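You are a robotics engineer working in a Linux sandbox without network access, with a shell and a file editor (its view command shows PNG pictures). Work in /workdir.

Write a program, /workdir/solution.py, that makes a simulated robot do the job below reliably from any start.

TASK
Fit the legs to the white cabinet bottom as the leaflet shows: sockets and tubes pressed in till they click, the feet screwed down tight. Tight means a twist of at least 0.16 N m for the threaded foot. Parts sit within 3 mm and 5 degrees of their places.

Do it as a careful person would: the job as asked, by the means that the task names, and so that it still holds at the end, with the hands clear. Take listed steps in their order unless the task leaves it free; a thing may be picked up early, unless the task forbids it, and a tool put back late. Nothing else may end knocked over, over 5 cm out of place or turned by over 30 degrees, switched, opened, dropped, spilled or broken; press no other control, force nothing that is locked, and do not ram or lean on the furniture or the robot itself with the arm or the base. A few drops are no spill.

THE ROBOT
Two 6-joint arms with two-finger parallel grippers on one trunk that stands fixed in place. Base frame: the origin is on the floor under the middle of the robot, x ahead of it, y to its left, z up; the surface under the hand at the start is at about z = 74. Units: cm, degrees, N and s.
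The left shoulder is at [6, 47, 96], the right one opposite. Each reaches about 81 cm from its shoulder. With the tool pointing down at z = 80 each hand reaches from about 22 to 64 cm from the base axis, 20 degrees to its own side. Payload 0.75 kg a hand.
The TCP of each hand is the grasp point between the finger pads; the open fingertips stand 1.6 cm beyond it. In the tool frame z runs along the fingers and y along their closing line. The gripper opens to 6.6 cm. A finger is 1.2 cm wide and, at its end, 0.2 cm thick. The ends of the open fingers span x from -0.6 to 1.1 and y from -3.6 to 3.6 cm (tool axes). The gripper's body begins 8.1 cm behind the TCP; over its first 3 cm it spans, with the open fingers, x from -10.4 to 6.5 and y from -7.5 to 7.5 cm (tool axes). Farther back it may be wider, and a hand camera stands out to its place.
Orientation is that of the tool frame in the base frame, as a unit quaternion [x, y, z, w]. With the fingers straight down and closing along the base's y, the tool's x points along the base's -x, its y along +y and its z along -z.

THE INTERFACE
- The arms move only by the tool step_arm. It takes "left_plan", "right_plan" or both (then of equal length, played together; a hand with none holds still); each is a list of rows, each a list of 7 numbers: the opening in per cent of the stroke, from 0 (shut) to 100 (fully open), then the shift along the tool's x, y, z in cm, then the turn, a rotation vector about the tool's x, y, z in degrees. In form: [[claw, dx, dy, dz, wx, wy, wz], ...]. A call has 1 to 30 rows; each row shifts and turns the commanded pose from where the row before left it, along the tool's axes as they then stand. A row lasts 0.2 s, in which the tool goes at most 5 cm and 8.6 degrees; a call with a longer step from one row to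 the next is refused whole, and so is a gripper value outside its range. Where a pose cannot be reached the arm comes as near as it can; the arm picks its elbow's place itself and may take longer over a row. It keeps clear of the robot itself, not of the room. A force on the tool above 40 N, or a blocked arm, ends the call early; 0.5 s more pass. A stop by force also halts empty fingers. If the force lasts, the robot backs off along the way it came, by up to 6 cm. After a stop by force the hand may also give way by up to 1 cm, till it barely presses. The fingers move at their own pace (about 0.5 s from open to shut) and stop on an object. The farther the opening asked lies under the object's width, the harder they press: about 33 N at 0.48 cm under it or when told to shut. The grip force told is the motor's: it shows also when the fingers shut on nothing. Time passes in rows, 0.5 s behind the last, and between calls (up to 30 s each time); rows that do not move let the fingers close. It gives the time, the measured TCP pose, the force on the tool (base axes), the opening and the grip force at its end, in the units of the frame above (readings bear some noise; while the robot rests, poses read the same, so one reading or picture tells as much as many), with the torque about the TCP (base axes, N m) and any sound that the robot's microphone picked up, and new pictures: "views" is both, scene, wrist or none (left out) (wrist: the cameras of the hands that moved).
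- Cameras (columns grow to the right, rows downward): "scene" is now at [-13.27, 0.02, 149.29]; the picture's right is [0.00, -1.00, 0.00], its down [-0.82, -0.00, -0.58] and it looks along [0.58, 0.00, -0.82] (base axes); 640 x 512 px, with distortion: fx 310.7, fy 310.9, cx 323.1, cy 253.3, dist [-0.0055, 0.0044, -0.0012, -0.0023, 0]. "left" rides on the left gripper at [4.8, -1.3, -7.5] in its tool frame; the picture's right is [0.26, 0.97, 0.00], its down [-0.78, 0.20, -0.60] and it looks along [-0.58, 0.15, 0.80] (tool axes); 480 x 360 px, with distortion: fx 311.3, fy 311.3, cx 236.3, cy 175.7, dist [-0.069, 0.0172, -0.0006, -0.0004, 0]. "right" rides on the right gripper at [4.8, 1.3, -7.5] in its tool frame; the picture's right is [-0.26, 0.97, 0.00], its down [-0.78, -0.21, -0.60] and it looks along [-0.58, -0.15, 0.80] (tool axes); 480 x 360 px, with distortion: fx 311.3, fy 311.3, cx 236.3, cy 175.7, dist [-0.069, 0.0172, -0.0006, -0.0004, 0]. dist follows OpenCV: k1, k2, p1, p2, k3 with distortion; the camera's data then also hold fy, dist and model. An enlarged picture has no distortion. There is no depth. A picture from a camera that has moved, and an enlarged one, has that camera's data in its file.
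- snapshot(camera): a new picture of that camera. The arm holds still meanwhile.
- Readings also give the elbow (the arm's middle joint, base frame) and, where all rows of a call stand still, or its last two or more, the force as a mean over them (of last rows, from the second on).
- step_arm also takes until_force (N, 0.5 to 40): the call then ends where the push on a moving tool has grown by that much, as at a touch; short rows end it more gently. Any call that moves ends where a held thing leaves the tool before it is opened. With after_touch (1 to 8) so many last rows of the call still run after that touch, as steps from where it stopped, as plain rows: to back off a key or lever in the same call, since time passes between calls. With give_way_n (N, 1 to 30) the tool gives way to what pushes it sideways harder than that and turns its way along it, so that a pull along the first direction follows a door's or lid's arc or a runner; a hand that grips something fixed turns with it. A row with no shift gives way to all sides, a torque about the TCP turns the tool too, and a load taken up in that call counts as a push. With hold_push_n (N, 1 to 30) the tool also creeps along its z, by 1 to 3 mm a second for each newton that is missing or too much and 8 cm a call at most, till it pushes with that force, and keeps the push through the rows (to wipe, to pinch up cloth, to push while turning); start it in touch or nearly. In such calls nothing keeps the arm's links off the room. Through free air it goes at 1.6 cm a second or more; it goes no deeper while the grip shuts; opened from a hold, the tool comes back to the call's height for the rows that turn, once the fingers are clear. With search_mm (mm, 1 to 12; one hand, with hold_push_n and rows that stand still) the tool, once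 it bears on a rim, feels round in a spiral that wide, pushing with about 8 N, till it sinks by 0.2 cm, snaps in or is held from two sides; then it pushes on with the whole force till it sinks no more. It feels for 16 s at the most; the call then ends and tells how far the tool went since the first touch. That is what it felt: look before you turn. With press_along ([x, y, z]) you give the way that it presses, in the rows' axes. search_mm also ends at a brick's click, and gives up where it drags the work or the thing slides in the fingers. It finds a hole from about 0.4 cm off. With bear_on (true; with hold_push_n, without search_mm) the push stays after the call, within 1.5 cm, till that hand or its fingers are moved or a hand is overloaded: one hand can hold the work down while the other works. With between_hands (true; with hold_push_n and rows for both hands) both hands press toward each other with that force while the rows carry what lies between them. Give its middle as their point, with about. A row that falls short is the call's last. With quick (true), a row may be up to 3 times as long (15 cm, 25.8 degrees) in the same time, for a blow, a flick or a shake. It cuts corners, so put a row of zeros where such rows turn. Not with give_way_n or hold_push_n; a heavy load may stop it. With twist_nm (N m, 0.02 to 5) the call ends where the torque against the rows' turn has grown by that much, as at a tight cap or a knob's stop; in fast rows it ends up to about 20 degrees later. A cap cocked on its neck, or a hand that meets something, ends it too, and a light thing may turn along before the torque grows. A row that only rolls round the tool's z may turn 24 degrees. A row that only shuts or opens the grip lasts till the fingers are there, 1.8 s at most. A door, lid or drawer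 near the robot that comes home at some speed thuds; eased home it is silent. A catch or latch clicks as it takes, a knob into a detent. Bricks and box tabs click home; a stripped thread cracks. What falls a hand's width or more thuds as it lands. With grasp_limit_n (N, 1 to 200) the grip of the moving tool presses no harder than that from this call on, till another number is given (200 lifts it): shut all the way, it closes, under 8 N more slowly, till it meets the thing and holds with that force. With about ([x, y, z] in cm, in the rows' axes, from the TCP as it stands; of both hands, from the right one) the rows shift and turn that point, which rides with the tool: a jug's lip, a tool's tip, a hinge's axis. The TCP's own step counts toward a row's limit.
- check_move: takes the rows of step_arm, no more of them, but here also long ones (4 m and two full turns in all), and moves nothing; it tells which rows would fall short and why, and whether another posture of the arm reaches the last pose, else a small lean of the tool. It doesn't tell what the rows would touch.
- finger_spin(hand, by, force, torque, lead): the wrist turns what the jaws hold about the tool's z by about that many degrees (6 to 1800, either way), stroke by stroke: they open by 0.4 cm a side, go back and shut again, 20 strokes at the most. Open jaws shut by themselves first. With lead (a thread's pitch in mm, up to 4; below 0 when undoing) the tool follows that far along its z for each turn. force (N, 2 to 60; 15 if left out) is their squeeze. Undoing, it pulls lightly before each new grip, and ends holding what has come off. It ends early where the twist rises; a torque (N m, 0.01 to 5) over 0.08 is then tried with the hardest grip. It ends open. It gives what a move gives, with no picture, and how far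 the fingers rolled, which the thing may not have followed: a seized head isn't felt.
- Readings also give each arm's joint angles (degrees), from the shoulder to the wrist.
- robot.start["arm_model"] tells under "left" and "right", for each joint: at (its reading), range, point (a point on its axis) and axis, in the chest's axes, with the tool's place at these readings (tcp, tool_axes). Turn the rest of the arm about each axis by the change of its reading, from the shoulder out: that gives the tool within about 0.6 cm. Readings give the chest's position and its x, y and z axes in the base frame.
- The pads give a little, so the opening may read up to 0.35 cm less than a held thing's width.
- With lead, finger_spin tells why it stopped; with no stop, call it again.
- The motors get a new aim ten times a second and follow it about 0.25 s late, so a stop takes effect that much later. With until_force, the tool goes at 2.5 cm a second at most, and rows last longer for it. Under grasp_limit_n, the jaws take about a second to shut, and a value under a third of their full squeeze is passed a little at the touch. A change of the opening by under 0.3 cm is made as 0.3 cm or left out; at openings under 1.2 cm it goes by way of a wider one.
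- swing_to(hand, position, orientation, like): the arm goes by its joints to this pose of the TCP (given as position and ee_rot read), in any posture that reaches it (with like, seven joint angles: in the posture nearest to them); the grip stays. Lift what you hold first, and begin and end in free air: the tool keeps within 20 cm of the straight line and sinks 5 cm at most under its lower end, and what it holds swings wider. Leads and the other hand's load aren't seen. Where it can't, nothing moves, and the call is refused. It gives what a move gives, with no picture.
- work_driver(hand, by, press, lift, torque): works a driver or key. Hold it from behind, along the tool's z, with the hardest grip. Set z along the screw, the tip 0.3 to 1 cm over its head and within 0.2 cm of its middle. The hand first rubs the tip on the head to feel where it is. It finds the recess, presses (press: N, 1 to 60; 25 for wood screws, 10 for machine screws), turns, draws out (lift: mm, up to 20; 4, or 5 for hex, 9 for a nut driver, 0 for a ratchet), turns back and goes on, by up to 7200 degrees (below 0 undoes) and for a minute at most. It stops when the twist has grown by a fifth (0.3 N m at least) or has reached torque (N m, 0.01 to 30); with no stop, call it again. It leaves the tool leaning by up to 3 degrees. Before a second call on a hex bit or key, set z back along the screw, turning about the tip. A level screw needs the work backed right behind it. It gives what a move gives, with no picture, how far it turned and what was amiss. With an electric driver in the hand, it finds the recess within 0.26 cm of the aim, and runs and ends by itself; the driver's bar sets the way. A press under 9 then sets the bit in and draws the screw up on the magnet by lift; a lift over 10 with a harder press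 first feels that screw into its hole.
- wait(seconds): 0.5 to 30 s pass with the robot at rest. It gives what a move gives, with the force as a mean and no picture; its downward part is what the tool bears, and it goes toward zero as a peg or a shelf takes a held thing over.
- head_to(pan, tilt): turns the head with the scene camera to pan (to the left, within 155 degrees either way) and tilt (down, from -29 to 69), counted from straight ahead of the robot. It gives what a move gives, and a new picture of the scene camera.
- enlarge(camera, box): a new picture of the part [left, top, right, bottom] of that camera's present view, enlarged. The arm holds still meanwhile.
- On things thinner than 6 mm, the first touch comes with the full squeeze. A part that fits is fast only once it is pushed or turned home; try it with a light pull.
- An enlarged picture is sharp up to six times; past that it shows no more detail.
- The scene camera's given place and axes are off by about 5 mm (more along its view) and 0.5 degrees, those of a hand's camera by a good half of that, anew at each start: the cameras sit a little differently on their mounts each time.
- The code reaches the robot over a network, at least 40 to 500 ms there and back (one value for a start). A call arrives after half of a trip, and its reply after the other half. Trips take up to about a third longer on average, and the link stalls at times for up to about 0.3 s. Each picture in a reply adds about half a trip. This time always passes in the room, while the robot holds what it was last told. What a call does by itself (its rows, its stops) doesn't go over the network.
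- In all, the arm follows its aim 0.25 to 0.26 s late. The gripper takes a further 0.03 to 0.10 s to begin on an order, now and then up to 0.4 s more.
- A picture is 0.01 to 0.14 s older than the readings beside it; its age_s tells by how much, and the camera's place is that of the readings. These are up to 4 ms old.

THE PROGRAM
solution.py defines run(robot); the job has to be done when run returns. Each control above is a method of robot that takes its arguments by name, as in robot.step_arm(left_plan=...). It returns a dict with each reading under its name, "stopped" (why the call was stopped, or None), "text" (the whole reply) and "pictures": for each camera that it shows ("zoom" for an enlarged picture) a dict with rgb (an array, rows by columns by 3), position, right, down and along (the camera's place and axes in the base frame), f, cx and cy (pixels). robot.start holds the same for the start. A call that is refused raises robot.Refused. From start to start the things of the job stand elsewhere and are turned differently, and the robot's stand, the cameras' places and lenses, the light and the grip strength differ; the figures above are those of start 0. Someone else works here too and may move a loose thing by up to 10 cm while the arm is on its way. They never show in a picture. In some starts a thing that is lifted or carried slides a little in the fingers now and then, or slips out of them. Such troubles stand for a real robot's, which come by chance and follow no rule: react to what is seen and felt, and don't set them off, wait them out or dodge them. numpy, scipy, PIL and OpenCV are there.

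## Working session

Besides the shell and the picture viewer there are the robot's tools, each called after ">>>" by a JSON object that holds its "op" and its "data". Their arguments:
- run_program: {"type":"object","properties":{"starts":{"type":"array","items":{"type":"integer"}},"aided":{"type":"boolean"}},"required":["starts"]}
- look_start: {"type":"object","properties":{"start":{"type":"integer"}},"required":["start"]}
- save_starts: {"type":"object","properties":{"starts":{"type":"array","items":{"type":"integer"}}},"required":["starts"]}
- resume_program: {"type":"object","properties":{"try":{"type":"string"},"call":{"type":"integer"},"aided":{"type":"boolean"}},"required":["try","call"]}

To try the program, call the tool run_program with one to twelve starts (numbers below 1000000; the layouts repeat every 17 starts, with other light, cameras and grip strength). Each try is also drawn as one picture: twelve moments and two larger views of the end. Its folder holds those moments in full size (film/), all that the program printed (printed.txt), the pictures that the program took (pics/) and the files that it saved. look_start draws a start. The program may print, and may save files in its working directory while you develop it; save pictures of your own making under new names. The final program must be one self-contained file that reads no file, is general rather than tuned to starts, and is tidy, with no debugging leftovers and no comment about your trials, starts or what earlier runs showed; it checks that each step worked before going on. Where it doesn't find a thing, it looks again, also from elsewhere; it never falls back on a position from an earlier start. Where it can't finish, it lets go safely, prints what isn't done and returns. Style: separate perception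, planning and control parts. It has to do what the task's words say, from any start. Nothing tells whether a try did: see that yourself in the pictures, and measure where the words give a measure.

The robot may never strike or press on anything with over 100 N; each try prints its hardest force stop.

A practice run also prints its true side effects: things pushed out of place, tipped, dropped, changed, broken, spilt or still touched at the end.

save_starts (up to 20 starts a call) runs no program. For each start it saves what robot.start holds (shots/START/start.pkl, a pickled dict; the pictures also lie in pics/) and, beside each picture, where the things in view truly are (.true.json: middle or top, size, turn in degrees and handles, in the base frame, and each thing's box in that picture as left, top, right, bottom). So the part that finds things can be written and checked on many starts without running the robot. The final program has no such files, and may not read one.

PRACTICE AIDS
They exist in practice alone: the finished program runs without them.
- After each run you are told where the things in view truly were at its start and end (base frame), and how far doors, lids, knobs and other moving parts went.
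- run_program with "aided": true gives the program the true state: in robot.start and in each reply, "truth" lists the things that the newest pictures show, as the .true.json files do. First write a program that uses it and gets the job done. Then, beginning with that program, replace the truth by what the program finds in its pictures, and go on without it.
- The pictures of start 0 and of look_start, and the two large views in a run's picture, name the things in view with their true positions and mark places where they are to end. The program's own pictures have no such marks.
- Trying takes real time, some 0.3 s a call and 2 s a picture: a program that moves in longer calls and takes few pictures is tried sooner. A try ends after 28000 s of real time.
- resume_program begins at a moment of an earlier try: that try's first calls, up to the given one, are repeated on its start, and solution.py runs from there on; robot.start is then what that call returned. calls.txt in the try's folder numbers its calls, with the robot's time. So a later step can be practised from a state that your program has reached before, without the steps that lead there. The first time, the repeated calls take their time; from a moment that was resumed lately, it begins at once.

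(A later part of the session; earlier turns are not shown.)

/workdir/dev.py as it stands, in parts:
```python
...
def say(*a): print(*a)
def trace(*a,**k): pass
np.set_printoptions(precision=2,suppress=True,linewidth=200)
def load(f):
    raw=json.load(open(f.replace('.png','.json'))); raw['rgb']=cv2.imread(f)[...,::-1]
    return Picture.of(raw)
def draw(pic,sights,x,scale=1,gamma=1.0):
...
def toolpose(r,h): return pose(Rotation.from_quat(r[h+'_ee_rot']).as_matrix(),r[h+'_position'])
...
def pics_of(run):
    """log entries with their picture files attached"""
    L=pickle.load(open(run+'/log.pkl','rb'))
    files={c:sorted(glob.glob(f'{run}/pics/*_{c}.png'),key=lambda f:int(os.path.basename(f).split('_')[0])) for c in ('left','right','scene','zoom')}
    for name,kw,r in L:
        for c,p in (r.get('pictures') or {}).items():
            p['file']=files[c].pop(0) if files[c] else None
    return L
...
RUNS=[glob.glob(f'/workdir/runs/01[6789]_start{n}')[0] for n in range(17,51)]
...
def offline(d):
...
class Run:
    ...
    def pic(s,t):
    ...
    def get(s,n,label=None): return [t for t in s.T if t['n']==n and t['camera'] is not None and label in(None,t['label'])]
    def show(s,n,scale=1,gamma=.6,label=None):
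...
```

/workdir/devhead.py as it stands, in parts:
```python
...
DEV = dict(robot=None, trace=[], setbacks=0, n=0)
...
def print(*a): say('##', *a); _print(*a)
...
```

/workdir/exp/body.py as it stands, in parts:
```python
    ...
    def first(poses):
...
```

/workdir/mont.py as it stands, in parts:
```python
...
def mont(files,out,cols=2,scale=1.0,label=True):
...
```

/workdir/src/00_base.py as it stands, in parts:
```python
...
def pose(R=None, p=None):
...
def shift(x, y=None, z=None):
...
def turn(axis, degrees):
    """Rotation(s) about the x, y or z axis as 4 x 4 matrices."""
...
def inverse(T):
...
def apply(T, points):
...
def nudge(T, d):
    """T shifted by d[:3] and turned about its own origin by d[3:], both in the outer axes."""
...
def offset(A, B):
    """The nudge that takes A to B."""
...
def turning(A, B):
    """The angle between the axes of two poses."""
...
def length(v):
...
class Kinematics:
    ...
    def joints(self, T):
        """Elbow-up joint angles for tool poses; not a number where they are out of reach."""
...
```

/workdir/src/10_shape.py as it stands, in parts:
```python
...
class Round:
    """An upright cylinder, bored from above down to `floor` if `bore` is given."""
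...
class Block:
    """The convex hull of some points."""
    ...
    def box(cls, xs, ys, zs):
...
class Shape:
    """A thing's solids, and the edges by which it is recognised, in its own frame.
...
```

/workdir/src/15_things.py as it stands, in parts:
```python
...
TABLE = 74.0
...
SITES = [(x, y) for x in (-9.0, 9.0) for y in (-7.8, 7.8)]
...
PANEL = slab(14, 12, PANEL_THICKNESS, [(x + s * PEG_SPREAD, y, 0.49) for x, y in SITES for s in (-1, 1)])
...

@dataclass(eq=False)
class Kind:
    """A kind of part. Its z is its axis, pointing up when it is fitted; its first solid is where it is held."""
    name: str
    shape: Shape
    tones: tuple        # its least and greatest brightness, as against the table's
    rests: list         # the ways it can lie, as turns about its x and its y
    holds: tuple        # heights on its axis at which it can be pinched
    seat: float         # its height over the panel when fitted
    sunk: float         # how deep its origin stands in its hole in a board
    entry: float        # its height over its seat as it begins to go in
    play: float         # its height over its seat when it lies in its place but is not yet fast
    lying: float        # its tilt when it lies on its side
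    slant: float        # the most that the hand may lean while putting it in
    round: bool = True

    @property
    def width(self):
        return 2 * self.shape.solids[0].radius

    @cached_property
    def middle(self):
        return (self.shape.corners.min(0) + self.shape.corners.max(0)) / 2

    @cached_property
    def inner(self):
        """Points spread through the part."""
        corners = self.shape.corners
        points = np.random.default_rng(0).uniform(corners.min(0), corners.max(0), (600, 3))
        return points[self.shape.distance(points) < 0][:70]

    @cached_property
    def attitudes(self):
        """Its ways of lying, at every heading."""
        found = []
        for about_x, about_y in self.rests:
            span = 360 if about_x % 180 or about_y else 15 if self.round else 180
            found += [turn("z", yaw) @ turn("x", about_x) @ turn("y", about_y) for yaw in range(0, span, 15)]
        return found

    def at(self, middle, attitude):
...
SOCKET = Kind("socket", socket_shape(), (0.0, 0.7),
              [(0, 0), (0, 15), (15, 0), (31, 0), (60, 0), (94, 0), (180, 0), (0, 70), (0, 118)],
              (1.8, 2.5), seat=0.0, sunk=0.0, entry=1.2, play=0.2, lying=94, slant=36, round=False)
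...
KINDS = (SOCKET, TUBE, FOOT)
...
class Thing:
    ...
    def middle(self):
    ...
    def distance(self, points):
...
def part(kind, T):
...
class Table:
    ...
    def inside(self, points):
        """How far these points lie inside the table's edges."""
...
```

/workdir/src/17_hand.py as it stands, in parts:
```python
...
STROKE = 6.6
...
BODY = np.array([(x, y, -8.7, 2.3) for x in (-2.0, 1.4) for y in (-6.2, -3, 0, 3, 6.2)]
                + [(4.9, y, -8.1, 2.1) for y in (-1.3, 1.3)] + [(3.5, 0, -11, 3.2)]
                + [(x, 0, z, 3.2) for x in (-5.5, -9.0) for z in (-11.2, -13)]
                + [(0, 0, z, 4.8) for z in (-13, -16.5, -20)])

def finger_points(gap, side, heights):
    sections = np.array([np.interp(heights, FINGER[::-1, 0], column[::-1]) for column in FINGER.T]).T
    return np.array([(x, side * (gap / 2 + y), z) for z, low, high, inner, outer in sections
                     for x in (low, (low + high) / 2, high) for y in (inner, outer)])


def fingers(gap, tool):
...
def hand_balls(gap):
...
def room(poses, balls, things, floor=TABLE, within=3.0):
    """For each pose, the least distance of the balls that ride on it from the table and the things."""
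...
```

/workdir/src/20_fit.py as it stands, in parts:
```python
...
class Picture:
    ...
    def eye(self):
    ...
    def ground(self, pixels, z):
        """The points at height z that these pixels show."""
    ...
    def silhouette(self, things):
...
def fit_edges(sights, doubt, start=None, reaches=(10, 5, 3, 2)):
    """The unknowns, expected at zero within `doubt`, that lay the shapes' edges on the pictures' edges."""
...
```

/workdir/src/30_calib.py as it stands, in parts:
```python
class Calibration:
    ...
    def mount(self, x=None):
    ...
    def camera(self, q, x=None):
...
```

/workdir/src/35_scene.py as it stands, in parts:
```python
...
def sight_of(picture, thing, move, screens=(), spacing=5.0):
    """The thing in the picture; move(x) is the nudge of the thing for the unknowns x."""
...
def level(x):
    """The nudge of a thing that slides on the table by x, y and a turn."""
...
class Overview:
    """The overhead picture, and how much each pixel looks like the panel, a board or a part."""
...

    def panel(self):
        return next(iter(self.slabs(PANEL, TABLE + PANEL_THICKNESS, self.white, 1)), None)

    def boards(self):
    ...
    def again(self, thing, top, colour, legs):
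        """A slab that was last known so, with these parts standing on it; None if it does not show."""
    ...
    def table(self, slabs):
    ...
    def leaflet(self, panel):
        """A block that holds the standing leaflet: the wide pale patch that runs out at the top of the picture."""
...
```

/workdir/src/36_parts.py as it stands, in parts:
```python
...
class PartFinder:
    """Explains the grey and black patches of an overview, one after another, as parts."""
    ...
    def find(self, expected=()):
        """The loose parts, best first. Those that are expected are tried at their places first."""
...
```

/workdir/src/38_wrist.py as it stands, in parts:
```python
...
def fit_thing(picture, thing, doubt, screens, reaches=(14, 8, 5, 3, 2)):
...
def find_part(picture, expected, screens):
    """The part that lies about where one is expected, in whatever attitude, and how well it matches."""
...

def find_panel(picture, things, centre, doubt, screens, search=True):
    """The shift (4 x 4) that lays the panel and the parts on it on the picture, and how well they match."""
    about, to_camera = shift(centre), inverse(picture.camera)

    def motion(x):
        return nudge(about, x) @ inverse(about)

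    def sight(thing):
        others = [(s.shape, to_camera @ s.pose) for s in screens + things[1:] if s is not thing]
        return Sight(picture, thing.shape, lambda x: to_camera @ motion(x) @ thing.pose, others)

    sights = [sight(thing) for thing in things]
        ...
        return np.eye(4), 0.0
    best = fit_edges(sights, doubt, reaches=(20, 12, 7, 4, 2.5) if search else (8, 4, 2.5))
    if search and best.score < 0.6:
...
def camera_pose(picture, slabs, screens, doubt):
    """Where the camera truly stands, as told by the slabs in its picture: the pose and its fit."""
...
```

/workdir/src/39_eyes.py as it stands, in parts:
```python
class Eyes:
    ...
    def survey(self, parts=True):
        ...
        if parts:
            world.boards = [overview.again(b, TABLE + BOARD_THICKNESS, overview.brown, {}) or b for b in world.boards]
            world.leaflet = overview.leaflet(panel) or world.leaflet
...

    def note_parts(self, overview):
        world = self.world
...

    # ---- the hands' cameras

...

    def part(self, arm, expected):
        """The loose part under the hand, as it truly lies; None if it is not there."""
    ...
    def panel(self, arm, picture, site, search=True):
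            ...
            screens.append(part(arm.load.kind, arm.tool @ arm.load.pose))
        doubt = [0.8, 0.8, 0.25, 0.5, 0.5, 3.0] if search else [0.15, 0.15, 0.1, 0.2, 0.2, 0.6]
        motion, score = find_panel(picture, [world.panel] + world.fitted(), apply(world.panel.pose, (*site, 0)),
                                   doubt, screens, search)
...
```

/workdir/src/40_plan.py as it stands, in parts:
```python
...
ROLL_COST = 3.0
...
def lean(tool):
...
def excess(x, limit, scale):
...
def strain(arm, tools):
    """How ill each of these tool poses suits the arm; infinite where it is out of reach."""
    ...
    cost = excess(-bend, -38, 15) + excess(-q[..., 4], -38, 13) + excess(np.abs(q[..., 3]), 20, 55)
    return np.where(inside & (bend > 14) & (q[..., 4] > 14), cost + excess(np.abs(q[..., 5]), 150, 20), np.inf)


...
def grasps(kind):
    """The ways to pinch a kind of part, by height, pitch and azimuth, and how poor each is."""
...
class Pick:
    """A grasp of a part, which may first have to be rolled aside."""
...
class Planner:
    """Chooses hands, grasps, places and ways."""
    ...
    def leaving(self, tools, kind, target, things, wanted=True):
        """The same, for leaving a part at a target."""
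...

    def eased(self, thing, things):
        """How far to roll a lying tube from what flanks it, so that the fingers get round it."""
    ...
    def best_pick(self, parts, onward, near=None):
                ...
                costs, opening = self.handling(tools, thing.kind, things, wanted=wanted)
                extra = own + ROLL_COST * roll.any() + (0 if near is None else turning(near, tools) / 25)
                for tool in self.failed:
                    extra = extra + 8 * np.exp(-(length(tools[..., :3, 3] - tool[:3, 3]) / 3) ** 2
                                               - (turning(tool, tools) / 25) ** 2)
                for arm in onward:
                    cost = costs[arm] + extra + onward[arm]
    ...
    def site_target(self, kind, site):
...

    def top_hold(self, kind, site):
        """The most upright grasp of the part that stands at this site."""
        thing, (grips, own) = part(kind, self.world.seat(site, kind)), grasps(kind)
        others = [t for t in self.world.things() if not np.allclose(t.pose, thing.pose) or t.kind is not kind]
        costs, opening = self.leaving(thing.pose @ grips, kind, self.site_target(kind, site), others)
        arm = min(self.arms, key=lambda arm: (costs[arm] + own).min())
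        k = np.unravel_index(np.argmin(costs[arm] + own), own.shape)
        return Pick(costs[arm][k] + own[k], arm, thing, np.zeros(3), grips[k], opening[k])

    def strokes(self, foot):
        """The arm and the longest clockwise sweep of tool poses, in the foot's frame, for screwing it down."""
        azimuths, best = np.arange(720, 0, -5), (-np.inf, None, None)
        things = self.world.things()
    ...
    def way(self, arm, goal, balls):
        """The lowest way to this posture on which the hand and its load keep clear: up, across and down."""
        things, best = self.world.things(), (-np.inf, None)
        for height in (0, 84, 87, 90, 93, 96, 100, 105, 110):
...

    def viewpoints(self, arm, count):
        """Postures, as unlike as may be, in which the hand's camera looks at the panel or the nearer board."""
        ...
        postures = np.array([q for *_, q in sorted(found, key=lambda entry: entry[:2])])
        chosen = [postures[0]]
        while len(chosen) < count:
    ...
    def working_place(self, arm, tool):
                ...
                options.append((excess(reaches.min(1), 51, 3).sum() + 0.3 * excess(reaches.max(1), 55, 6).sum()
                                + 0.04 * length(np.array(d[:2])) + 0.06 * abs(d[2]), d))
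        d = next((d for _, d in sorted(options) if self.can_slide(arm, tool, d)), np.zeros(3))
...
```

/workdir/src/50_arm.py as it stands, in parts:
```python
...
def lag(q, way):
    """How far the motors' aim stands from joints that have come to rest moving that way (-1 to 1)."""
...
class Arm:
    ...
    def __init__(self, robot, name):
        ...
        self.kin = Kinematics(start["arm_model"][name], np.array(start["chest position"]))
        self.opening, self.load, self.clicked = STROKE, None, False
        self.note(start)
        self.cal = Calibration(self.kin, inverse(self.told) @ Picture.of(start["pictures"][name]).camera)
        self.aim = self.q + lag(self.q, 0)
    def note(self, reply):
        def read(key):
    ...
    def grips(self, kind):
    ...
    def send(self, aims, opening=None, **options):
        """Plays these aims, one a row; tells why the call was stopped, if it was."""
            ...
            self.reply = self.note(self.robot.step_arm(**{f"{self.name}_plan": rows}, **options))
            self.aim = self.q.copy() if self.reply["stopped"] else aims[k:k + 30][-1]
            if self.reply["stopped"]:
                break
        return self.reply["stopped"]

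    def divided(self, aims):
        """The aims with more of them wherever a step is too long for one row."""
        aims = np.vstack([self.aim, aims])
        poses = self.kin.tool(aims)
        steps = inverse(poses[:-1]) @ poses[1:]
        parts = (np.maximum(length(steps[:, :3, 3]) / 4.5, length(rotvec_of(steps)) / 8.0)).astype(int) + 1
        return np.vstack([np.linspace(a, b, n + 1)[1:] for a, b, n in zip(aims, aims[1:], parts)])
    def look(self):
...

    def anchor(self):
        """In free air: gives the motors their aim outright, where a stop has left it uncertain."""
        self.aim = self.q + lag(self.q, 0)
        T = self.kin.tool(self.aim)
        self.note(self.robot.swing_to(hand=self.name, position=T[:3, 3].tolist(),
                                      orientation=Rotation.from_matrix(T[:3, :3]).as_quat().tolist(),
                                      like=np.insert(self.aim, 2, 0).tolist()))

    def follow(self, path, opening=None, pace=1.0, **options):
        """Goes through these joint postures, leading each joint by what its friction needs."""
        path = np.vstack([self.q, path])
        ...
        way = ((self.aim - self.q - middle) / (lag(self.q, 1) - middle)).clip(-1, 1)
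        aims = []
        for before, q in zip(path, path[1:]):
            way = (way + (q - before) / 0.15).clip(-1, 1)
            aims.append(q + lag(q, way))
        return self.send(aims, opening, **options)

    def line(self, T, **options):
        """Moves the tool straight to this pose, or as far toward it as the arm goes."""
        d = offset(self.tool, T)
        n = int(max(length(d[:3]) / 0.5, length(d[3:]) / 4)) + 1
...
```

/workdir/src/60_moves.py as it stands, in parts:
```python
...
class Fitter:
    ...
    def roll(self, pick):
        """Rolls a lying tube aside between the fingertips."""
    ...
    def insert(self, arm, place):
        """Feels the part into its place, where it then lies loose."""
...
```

```bash
cd /workdir && cat > ed.py <<'E'
def sub(f,a,b):
    s=open('/workdir/src/'+f).read(); assert s.count(a)==1,(f,s.count(a),a); open('/workdir/src/'+f,'w').write(s.replace(a,b))
def between(f,a,b,new):
    """replaces from the start of a up to the start of b (b=None: the end)"""
    s=open('/workdir/src/'+f).read(); assert s.count(a)==1,(f,s.count(a),a); i=s.index(a); j=len(s) if b is None else s.index(b,i)
    open('/workdir/src/'+f,'w').write(s[:i]+new+s[j:])
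E
python3 - <<'E'
from ed import *
# ---- world
between('15_things.py','@dataclass\nclass World',None,'''@dataclass
class World:
    """What is known of the table. `legs` holds, for each site on the panel, the parts that are fast there."""
    table: Table
    leaflet: list
    panel: Thing
    boards: list
    home: np.ndarray
    parts: list = field(default_factory=list)
    legs: dict = field(default_factory=lambda: {site: [] for site in SITES})
    pending: tuple = None               # the site whose next part lies in its place but is not yet fast
    handled: tuple = (0.0, 0.0)         # the site at which the panel was last worked on

    def panel_seen(self, panel):
        """Takes the panel's new pose. Where someone else has moved it, that is where it belongs."""
        spot = (*self.handled, 0)
        if length(apply(panel.pose, spot) - apply(self.panel.pose, spot)) > 2.5:
            self.home = nudge(self.home, level(offset(self.panel.pose, panel.pose)[[0, 1, 5]]))
        self.panel = panel

    @property
    def slabs(self):
        return [self.panel] + self.boards

    def seat(self, site, kind):
        return self.panel.pose @ shift(*site, kind.seat)

    def next_kind(self, site):
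        return KINDS[len(self.legs[site])]

    def fitted(self):
        return [part(kind, self.seat(site, kind)) for site, kinds in self.legs.items() for kind in kinds]

    def placed(self):
        """The pending part, if there is one."""
        kinds = [self.next_kind(self.pending)] if self.pending else []
        return [part(kind, self.seat(self.pending, kind) @ shift(0, 0, kind.play)) for kind in kinds]

    def things(self, *but):
        return self.slabs + self.leaflet + self.fitted() + self.placed() + [p for p in self.parts if p not in but]

    def loose(self, kind):
        return [p for p in self.parts if p.kind is kind]

    def missing(self, kind):
        return sum(kind not in kinds for kinds in self.legs.values())

    def open_sites(self, kind):
        return [site for site, kinds in self.legs.items() if len(kinds) == KINDS.index(kind)]
''')
# ---- deck
sub('17_hand.py','''

def finger_points(''','''
# The robot's deck and shoulders (base frame), from which its arms keep away by themselves, with room to spare.
ROBOT = [Thing(Shape([solid]), np.eye(4)) for solid in (
    Block.box((-30, 19), (-80, 80), (0, 86)), Round(13, 0, 102, at=(6, 47)), Round(13, 0, 102, at=(6, -47)))]


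def finger_points(''')
sub('40_plan.py','''    return np.where(inside & (bend > 14) & (q[..., 4] > 14), cost + excess(np.abs(q[..., 5]), 150, 20), np.inf)
''','''    gap = room(tools, np.vstack([BODY, (0, 0, 0, 4)]), ROBOT, -np.inf, within=1.5)
    cost = cost + excess(np.abs(q[..., 5]), 150, 20) + excess(-gap, -1.5, 1.0)
    return np.where(inside & (bend > 14) & (q[..., 4] > 14) & (gap > 0), cost, np.inf)
''')
sub('40_plan.py','things, best = self.world.things(), (-np.inf, None)','things, best = self.world.things() + ROBOT, (-np.inf, None)')
sub('40_plan.py','''                                + 0.04 * length(np.array(d[:2])) + 0.06 * abs(d[2]), d))''','''                                + excess(-sites[:, 0], -31, 3).sum() + 0.04 * length(np.array(d[:2]))
                                + 0.06 * abs(d[2]), d))''')
between('40_plan.py','    def top_hold(','    def strokes(','''    def top_hold(self, kind, site):
        """The most upright grasp of the part that stands at this site."""
        thing, (grips, own) = part(kind, self.world.seat(site, kind)), grasps(kind)
        others = [t for t in self.world.things() if t.kind is not kind or length(t.middle - thing.middle) > 2]
        tools = thing.pose @ grips
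        costs, opening = self.leaving(tools, kind, self.site_target(kind, site), others)
        costs = {arm: cost + own + self.distrust(tools) for arm, cost in costs.items()}
        arm = min(self.arms, key=lambda arm: costs[arm].min())
        k = np.unravel_index(np.argmin(costs[arm]), own.shape)
        return Pick(costs[arm][k], arm, thing, np.zeros(3), grips[k], opening[k])

''')
sub('40_plan.py','''                extra = own + ROLL_COST * roll.any() + (0 if near is None else turning(near, tools) / 25)
                for tool in self.failed:
                    extra = extra + 8 * np.exp(-(length(tools[..., :3, 3] - tool[:3, 3]) / 3) ** 2
                                               - (turning(tool, tools) / 25) ** 2)
''','''                extra = own + self.distrust(tools) + ROLL_COST * roll.any()
                extra = extra + (0 if near is None else turning(near, tools) / 25)
''')
sub('40_plan.py','''    def eased(self''','''    def distrust(self, tools):
        """The cost of being like a grasp that did not work."""
        return sum(8 * np.exp(-(length(tools[..., :3, 3] - tool[:3, 3]) / 3) ** 2 - (turning(tool, tools) / 25) ** 2)
                   for tool in self.failed)

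    def eased(self''')
# ---- arm
sub('50_arm.py','''        self.opening, self.load, self.clicked = STROKE, None, False
''','''        self.opening, self.load, self.clicked = STROKE, None, False
        self.adrift = True      # whether the aim is known only roughly
''')
between('50_arm.py','            self.aim = self.q.copy() if self.reply["stopped"]','    def divided','''            if self.reply["stopped"]:
                self.aim, self.adrift = self.q.copy(), True
                return self.reply["stopped"]
            if any(key.startswith(f"{self.name} hand out of reach") for key in self.reply):
                self.aim, self.adrift = self.q + lag(self.q, 0), True
                return "it cannot take that pose"
            self.aim = aims[k:k + 30][-1]
        return None

''')
between('50_arm.py','    def anchor(self)','    def follow','''    def anchor(self):
        """In free air: gives the motors their aim outright, where a stop has left it uncertain."""
        aim = self.q + lag(self.q, 0)
        T = self.kin.tool(aim)
        self.note(self.robot.swing_to(hand=self.name, position=T[:3, 3].tolist(),
                                      orientation=Rotation.from_matrix(T[:3, :3]).as_quat().tolist(),
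                                      like=np.insert(aim, 2, 0).tolist()))
        self.aim, self.adrift = aim, False

''')
sub('50_arm.py','''        aims = []
        for before, q in zip(path, path[1:]):
            way = (way + (q - before) / 0.15).clip(-1, 1)
            aims.append(q + lag(q, way))
        return self.send(aims, opening, **options)
''','''        aims = []
        for before, q in zip(path, path[1:]):
            way = (way + (q - before) / 0.15).clip(-1, 1)
            if not aims:
                taut = self.q + lag(self.q, way)
                aims += list(np.linspace(self.aim, taut, int(np.abs(taut - self.aim).max() / 1.3) + 1)[1:])
            aims.append(q + lag(q, way))
        return self.send(aims, opening, **options)
''')
E
grep -n "legs" src/*.py | cut -c1-170
```

```text
src/15_things.py:141:    """What is known of the table. `legs` holds, for each site on the panel, the parts that are fast there."""
src/15_things.py:148:    legs: dict = field(default_factory=lambda: {site: [] for site in SITES})
src/15_things.py:167:        return KINDS[len(self.legs[site])]
src/15_things.py:170:        return [part(kind, self.seat(site, kind)) for site, kinds in self.legs.items() for kind in kinds]
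src/15_things.py:184:        return sum(kind not in kinds for kinds in self.legs.values())
src/15_things.py:187:        return [site for site, kinds in self.legs.items() if len(kinds) == KINDS.index(kind)]
src/35_scene.py:103:    def again(self, thing, top, colour, legs):
src/35_scene.py:109:            screens = [part(kind, T @ shift(*site, kind.seat)) for site, kinds in legs.items() for kind in kinds]
src/39_eyes.py:45:        panel = overview.again(world.panel, TABLE + PANEL_THICKNESS, overview.white, world.legs)
src/70_job.py:75:        world.legs[site].append(kind)
src/70_job.py:87:        kind = world.legs[site][-1]
src/70_job.py:97:        site, kind = self.loose, self.world.legs[self.loose][-1]
src/70_job.py:158:            left = self.world.missing(kind) + bool(self.loose and self.world.legs[self.loose][-1] is kind)
src/70_job.py:168:        print("all four legs are fitted")
```

```bash
cd /workdir && python3 - <<'E'
from ed import *
sub('35_scene.py','def again(self, thing, top, colour, legs):','def again(self, thing, top, colour, riders=()):')
sub('35_scene.py','''            screens = [part(kind, T @ shift(*site, kind.seat)) for site, kinds in legs.items() for kind in kinds]
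''','''            screens = [part(rider.kind, T @ inverse(thing.pose) @ rider.pose) for rider in riders]
''')
sub('39_eyes.py','overview.white, world.legs)','overview.white, world.fitted() + world.placed())')
sub('39_eyes.py','overview.brown, {}) or b','overview.brown) or b')
between('39_eyes.py','    def note_parts(','    # ---- the hands','''    def note_parts(self, overview, kept=()):
        """Takes the loose parts that this overview shows, beside those that are kept."""
        world = self.world
        finder = PartFinder(overview, world.slabs, world.leaflet + world.fitted() + world.placed() + list(kept),
                            world.table)
        found = finder.find([] if kept else world.parts)

        def belief(thing):
            return finder.scores[thing] - 0.3 * sum(
                other.kind is thing.kind and length(other.middle - thing.middle) < 1.5 for other in self.doubted)

        found = list(kept) + sorted((thing for thing in found if belief(thing) > 0.3), key=belief, reverse=True)
        world.parts = [p for kind in KINDS for p in [p for p in found if p.kind is kind][:world.missing(kind)]]
        trace("survey", parts=[(p.kind.name, p.pose, finder.scores.get(p)) for p in found], panel=world.panel.pose)  #DEV

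''')
between('39_eyes.py','    def part(self','    def load(','''    def scan(self, arm):
        """Adds the loose parts that this hand's camera shows."""
        self.note_parts(Overview([tidied(arm.look(), fingers(arm.gap, arm.tool), self.world)]), self.world.parts)

    def part(self, arm, expected):
        """The loose part under the hand, as it truly lies; None if it is not there."""
        world = self.world
        screens = fingers(arm.gap, arm.tool) + [t for t in world.things(expected)
                                                if t.distance(expected.middle) < 8]
        picture = arm.look()
        seen, score = find_part(picture, expected, screens)
        trace("part", picture, [seen], screens, expected=expected.pose, kind=expected.kind.name)  #DEV
        say(f"   part {score:.2f} at {seen.middle} tilt {seen.tilt:.0f} off {seen.middle - expected.middle}")  #DEV
        if score < 0.45 or length(seen.middle - expected.middle) > 3:
            self.doubted.append(expected)
            return None
        world.parts[world.parts.index(expected)] = seen
        return seen

''')
between('39_eyes.py','    def panel(self',None,'''    def panel(self, arm, picture, site, lately=False):
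        """Notes where the panel lies as this hand sees it, which it may have done lately; False if it does not show."""
        world = self.world
        screens = fingers(arm.gap, arm.tool) + world.parts + world.placed() + ([arm.carried] if arm.load else [])
        things, centre = [world.panel] + world.fitted(), apply(world.panel.pose, (*site, 0))
        motion, score = find_panel(picture, things, centre, screens, search=not lately)
        if lately and score < 0.6:
            motion, score = max([(motion, score + 0.03), find_panel(picture, things, centre, screens, search=True)],
                                key=lambda pair: pair[1])
        say(f"   panel {score:.2f} moved {offset(world.seat(site, SOCKET), motion @ world.seat(site, SOCKET))}")  #DEV
        trace("panel", picture, [Thing(t.shape, motion @ t.pose, t.kind) for t in things], screens)  #DEV
        if score > 0.5:
            world.panel = Thing(PANEL, motion @ world.panel.pose)
        return score > 0.5

    def height(self, arm, picture, site, kind):
        """How high over its seat the part at this site stands; None if it does not stand there."""
        seat, screens = self.world.seat(site, kind), fingers(arm.gap, arm.tool)
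        fits = [fit_thing(picture, part(kind, seat @ shift(0, 0, z)), [0.06, 0.06, 0.4, 2, 2, 2], screens)
                for z in (0, kind.play / 2, kind.play, kind.entry)]
        seen, score = max(fits, key=lambda pair: pair[1])
        miss = (inverse(seat) @ seen.pose)[:3, 3]
        trace("height", picture, [seen], screens)  #DEV
        say(f"   height {score:.2f} miss {miss} tilt {seen.tilt:.1f}")  #DEV
        return miss[2] if score > 0.42 and length(miss[:2]) < 0.5 and seen.tilt < 8 else None
''')
sub('38_wrist.py','def find_panel(picture, things, centre, doubt, screens, search=True):','def find_panel(picture, things, centre, screens, search):')
sub('38_wrist.py','''    best = fit_edges(sights, doubt, reaches=(20, 12, 7, 4, 2.5) if search''','''    doubt = [0.8, 0.8, 0.25, 0.5, 0.5, 3.0] if search else [0.15, 0.15, 0.1, 0.2, 0.2, 0.6]
    best = fit_edges(sights, doubt, reaches=(20, 12, 7, 4, 2.5) if search''')
open('src/38_wrist.py','a').write('''

def tidied(picture, hand, world):
    """The picture with its rim and the fingers painted over in the table's colour."""
    rows, columns = np.indices(picture.rgb.shape[:2])
    blind = cv2.dilate(picture.silhouette(hand).astype(np.uint8), np.ones((21, 21))) > 0
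    blind |= ~picture.inside(np.stack([columns, rows], -1), 4)
    bare = world.table.inside(picture.ground(np.stack([columns, rows], -1), TABLE)) > 1
    bare &= ~blind & ~picture.silhouette(world.things())
    picture.rgb[blind] = np.median(picture.rgb[bare if bare.any() else ~blind], axis=0)
    return picture
''')
between('40_plan.py','    def viewpoints(','        chosen = [postures[0]]','''    def outlooks(self, arm, point, height):
        """Tool poses at this height from which the hand's camera looks at the point, the most upright first."""
        found = []
        for (about_x, about_y), yaw in itertools.product(
                ((0, 0), (0, -8), (0, 18), (22, 12), (-22, 12), (0, 36)), range(0, 360, 30)):
            tool = shift(0, 0, height) @ turn("z", yaw) @ turn("y", 180 + about_y) @ turn("x", about_x)
            eye, ray = (tool @ arm.cal.mount())[:3, [3, 2]].T
            tool = shift(point - eye + ray * (eye[2] - point[2]) / ray[2]) @ tool
            if strain(arm, tool) < 2.5 and room(tool, hand_balls(STROKE), self.world.things(), within=7) > 6:
                found.append(tool)
        return found

    def patrol(self, arm):
        """Postures in which the hand's camera looks, as steeply as may be, over this arm's side of the table."""
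        side, postures = np.sign(arm.kin.shoulder[1]), []
        for x, y in ((38, 5), (60, 5), (60, 28), (60, 50), (38, 50), (38, 28)):
            tools = self.outlooks(arm, np.array([x, side * y, TABLE]), 98)
            if tools:
                postures.append(arm.cal.joints(min(tools, key=lambda T: lean(T @ arm.cal.mount()) + 5 * strain(arm, T))))
        return postures

    def viewpoints(self, arm, count):
        """Postures, as unlike as may be, in which the hand's camera looks at the panel or the nearer board."""
        world = self.world
        slabs = [world.panel] + sorted(world.boards, key=lambda b: length(b.middle - arm.kin.shoulder))[:1]
        postures = arm.cal.joints(np.array([tool for s in slabs for tool in self.outlooks(arm, s.middle, 95)]))
''')
E
cat > an11.py <<'E'
from dev import *
W,arms=offline(RUNS[0]); P=Planner(W,arms)
for a in arms:
    for q in P.patrol(a): T=a.cal.camera(q); print(a.name,q,T[:3,3],lean(T))
    print(len(P.viewpoints(a,9)))
R=Run('20:3'); ims=[]
st=R.L[0][2]
class A: pass
tiles=[load(R.L[n][2]['pictures']['zoom']['file']) for n in range(len(R.L)) if 'zoom' in (R.L[n][2].get('pictures') or {})][:3]
W,arms=offline(RUNS[3])
sv=[t for t in R.T if t['label']=='survey'][0]
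O=Overview(tiles); pn=O.panel(); B=O.boards(); W=World(O.table([pn]+B),O.leaflet(pn),pn,B,pn.pose)
print([ (p[0],p[1][:3,3]) for p in sv['parts']])
for n in (10,12,14,16,18,22,34,38,40,44,46,50):
    r=R.L[n][2]; h=list(r['pictures'])[0]; pic=load(r['pictures'][h]['file']); tool=toolpose(r,h)
    cam,fit=camera_pose(pic,W.slabs,fingers(6.6,tool),4); tool=cam@inverse(pic.camera)@tool; pic.camera=cam
    t0=time.time(); O=Overview([tidied(pic,fingers(6.6,tool),W)]); F=PartFinder(O,W.slabs,W.leaflet,W.table); found=F.find()
    print(n,f'{fit.score:.2f} lean {lean(cam):.0f} {time.time()-t0:.0f}s',[(p.kind.name,p.middle.round(1).tolist(),round(p.tilt),round(F.scores[p],2)) for p in found])
    ims.append(cv2.resize(draw(O.picture,[sight_of(O.picture,p,lambda x:x) for p in found],np.zeros(6),1,.7),None,fx=.45,fy=.45,interpolation=cv2.INTER_AREA))
mont(ims,'v/a.png',3)
E
python3 an11.py
```

```text
left [  53.89   12.66   96.42  -22.01   39.43 -142.95] [ 40.4    9.6  106.83] 8.978557957778968
left [  41.87   52.88   27.91  -24.31   72.39 -136.27] [ 59.77  10.18 106.83] 8.978557957778968
left [  19.58   20.71   84.36  -17.18   41.84 -150.97] [ 59.77  33.18 106.83] 8.978557957778927
left [  -0.83   15.18   92.75  -25.1    42.49 -136.64] [ 57.21  54.37 106.83] 8.978557957778968
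left [  1.14  17.64  89.06   0.71 109.29   1.16] [ 38.23  44.82 106.83] 8.978557957778968
left [ 27.73  28.65  71.54  17.11 111.65  29.52] [ 38.23  22.82 106.83] 8.978557957778968
9
right [  54.13   13.03   95.86  -22.1    39.69 -142.73] [ 40.36  -9.44 106.87] 8.692163118986826
right [40.29 43.53 41.75 18.36 77.76 71.41] [ 44.81  -2.87 106.31] 25.39044896039664
right [  19.82   21.09   83.75  -17.28   42.13 -150.75] [ 59.82 -33.02 106.87] 8.692163118986826
right [  -0.62   15.59   92.12  -25.12   42.77 -136.52] [ 57.33 -54.26 106.87] 8.692163118986784
right [  0.82  17.41  89.4    0.51 109.19   0.83] [ 38.18 -44.98 106.87] 8.692163118986826
right [ 27.55  28.18  72.31  16.98 111.41  29.24] [ 38.18 -22.98 106.87] 8.692163118986826
9
[('socket', array([50.46, 21.78, 75.27])), ('socket', array([35.51, 21.52, 75.26])), ('tube', array([55.94, 40.64, 74.9 ])), ('socket', array([59.82, 22.91, 75.27])), ('tube', array([ 56.04, -22.89,  74.9 ])), ('tube', array([ 58.75, -39.77,  76.07])), ('socket', array([51.77, 50.59, 75.33])), ('tube', array([62.9 , 48.1 , 76.08])), ('foot', array([ 47.05, -22.16,  76.7 ])), ('foot', array([ 42.38, -39.38,  75.91])), ('foot', array([ 41.59, -14.23,  75.94])), ('foot', array([ 32.87, -40.28,  75.94]))]
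10 0.89 lean 35 3s [('foot', [34.6, 20.1, 76.6], 93, np.float64(0.79))]
12 0.73 lean 38 14s [('tube', [56.0, 40.4, 78.9], 0, np.float64(1.14)), ('socket', [60.3, 22.4, 75.9], 32, np.float64(1.04)), ('socket', [36.1, 21.1, 76.0], 32, np.float64(0.74))]
14 0.74 lean 26 6s [('socket', [50.8, 21.2, 75.9], 31, np.float64(1.13)), ('foot', [52.0, 49.6, 76.5], 88, np.float64(0.8))]
16 0.94 lean 9 3s [('foot', [41.9, -14.2, 76.3], 66, np.float64(0.71))]
18 0.76 lean 36 10s [('socket', [52.3, 50.5, 75.9], 31, np.float64(1.16)), ('socket', [50.6, 21.3, 76.0], 32, np.float64(1.03)), ('socket', [60.0, 22.4, 75.9], 32, np.float64(0.91)), ('socket', [52.3, 50.5, 75.9], 31, np.float64(0.76))]
22 0.71 lean 38 15s [('tube', [56.1, 40.4, 78.9], 0, np.float64(1.26)), ('socket', [36.1, 21.3, 76.0], 32, np.float64(1.01)), ('socket', [50.7, 21.4, 76.0], 32, np.float64(0.92)), ('foot', [52.2, 48.5, 76.6], 93, np.float64(0.59))]
34 0.84 lean 36 8s [('socket', [59.9, 22.1, 76.0], 31, np.float64(1.23)), ('foot', [50.7, 19.7, 76.6], 96, np.float64(0.84)), ('foot', [41.5, -14.5, 76.0], 53, np.float64(0.77))]
38 0.68 lean 37 8s [('tube', [56.4, -23.3, 78.9], 3, np.float64(1.22)), ('foot', [42.7, -39.6, 75.8], 22, np.float64(0.99)), ('foot', [47.3, -22.5, 76.7], 1, np.float64(0.97)), ('foot', [33.3, -40.6, 76.0], 52, np.float64(0.78))]
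40 0.72 lean 43 7s [('foot', [47.2, -22.5, 76.7], 1, np.float64(1.07)), ('tube', [56.8, -23.1, 78.9], 5, np.float64(0.72))]
44 0.65 lean 7 8s [('foot', [47.2, -22.4, 76.7], 4, np.float64(1.05)), ('tube', [55.1, -39.9, 75.9], 93, np.float64(0.85)), ('foot', [41.8, -14.6, 76.0], 54, np.float64(0.83))]
46 0.81 lean 27 7s [('foot', [47.3, -22.5, 76.7], 0, np.float64(1.07)), ('foot', [41.9, -14.6, 76.0], 54, np.float64(0.88)), ('foot', [53.4, -39.5, 76.0], 53, np.float64(0.58))]
50 0.62 lean 36 6s [('foot', [47.3, -22.5, 76.7], 0, np.float64(1.04)), ('tube', [55.1, -39.9, 75.9], 92, np.float64(0.85)), ('foot', [41.9, -14.5, 76.0], 52, np.float64(0.65))]
```

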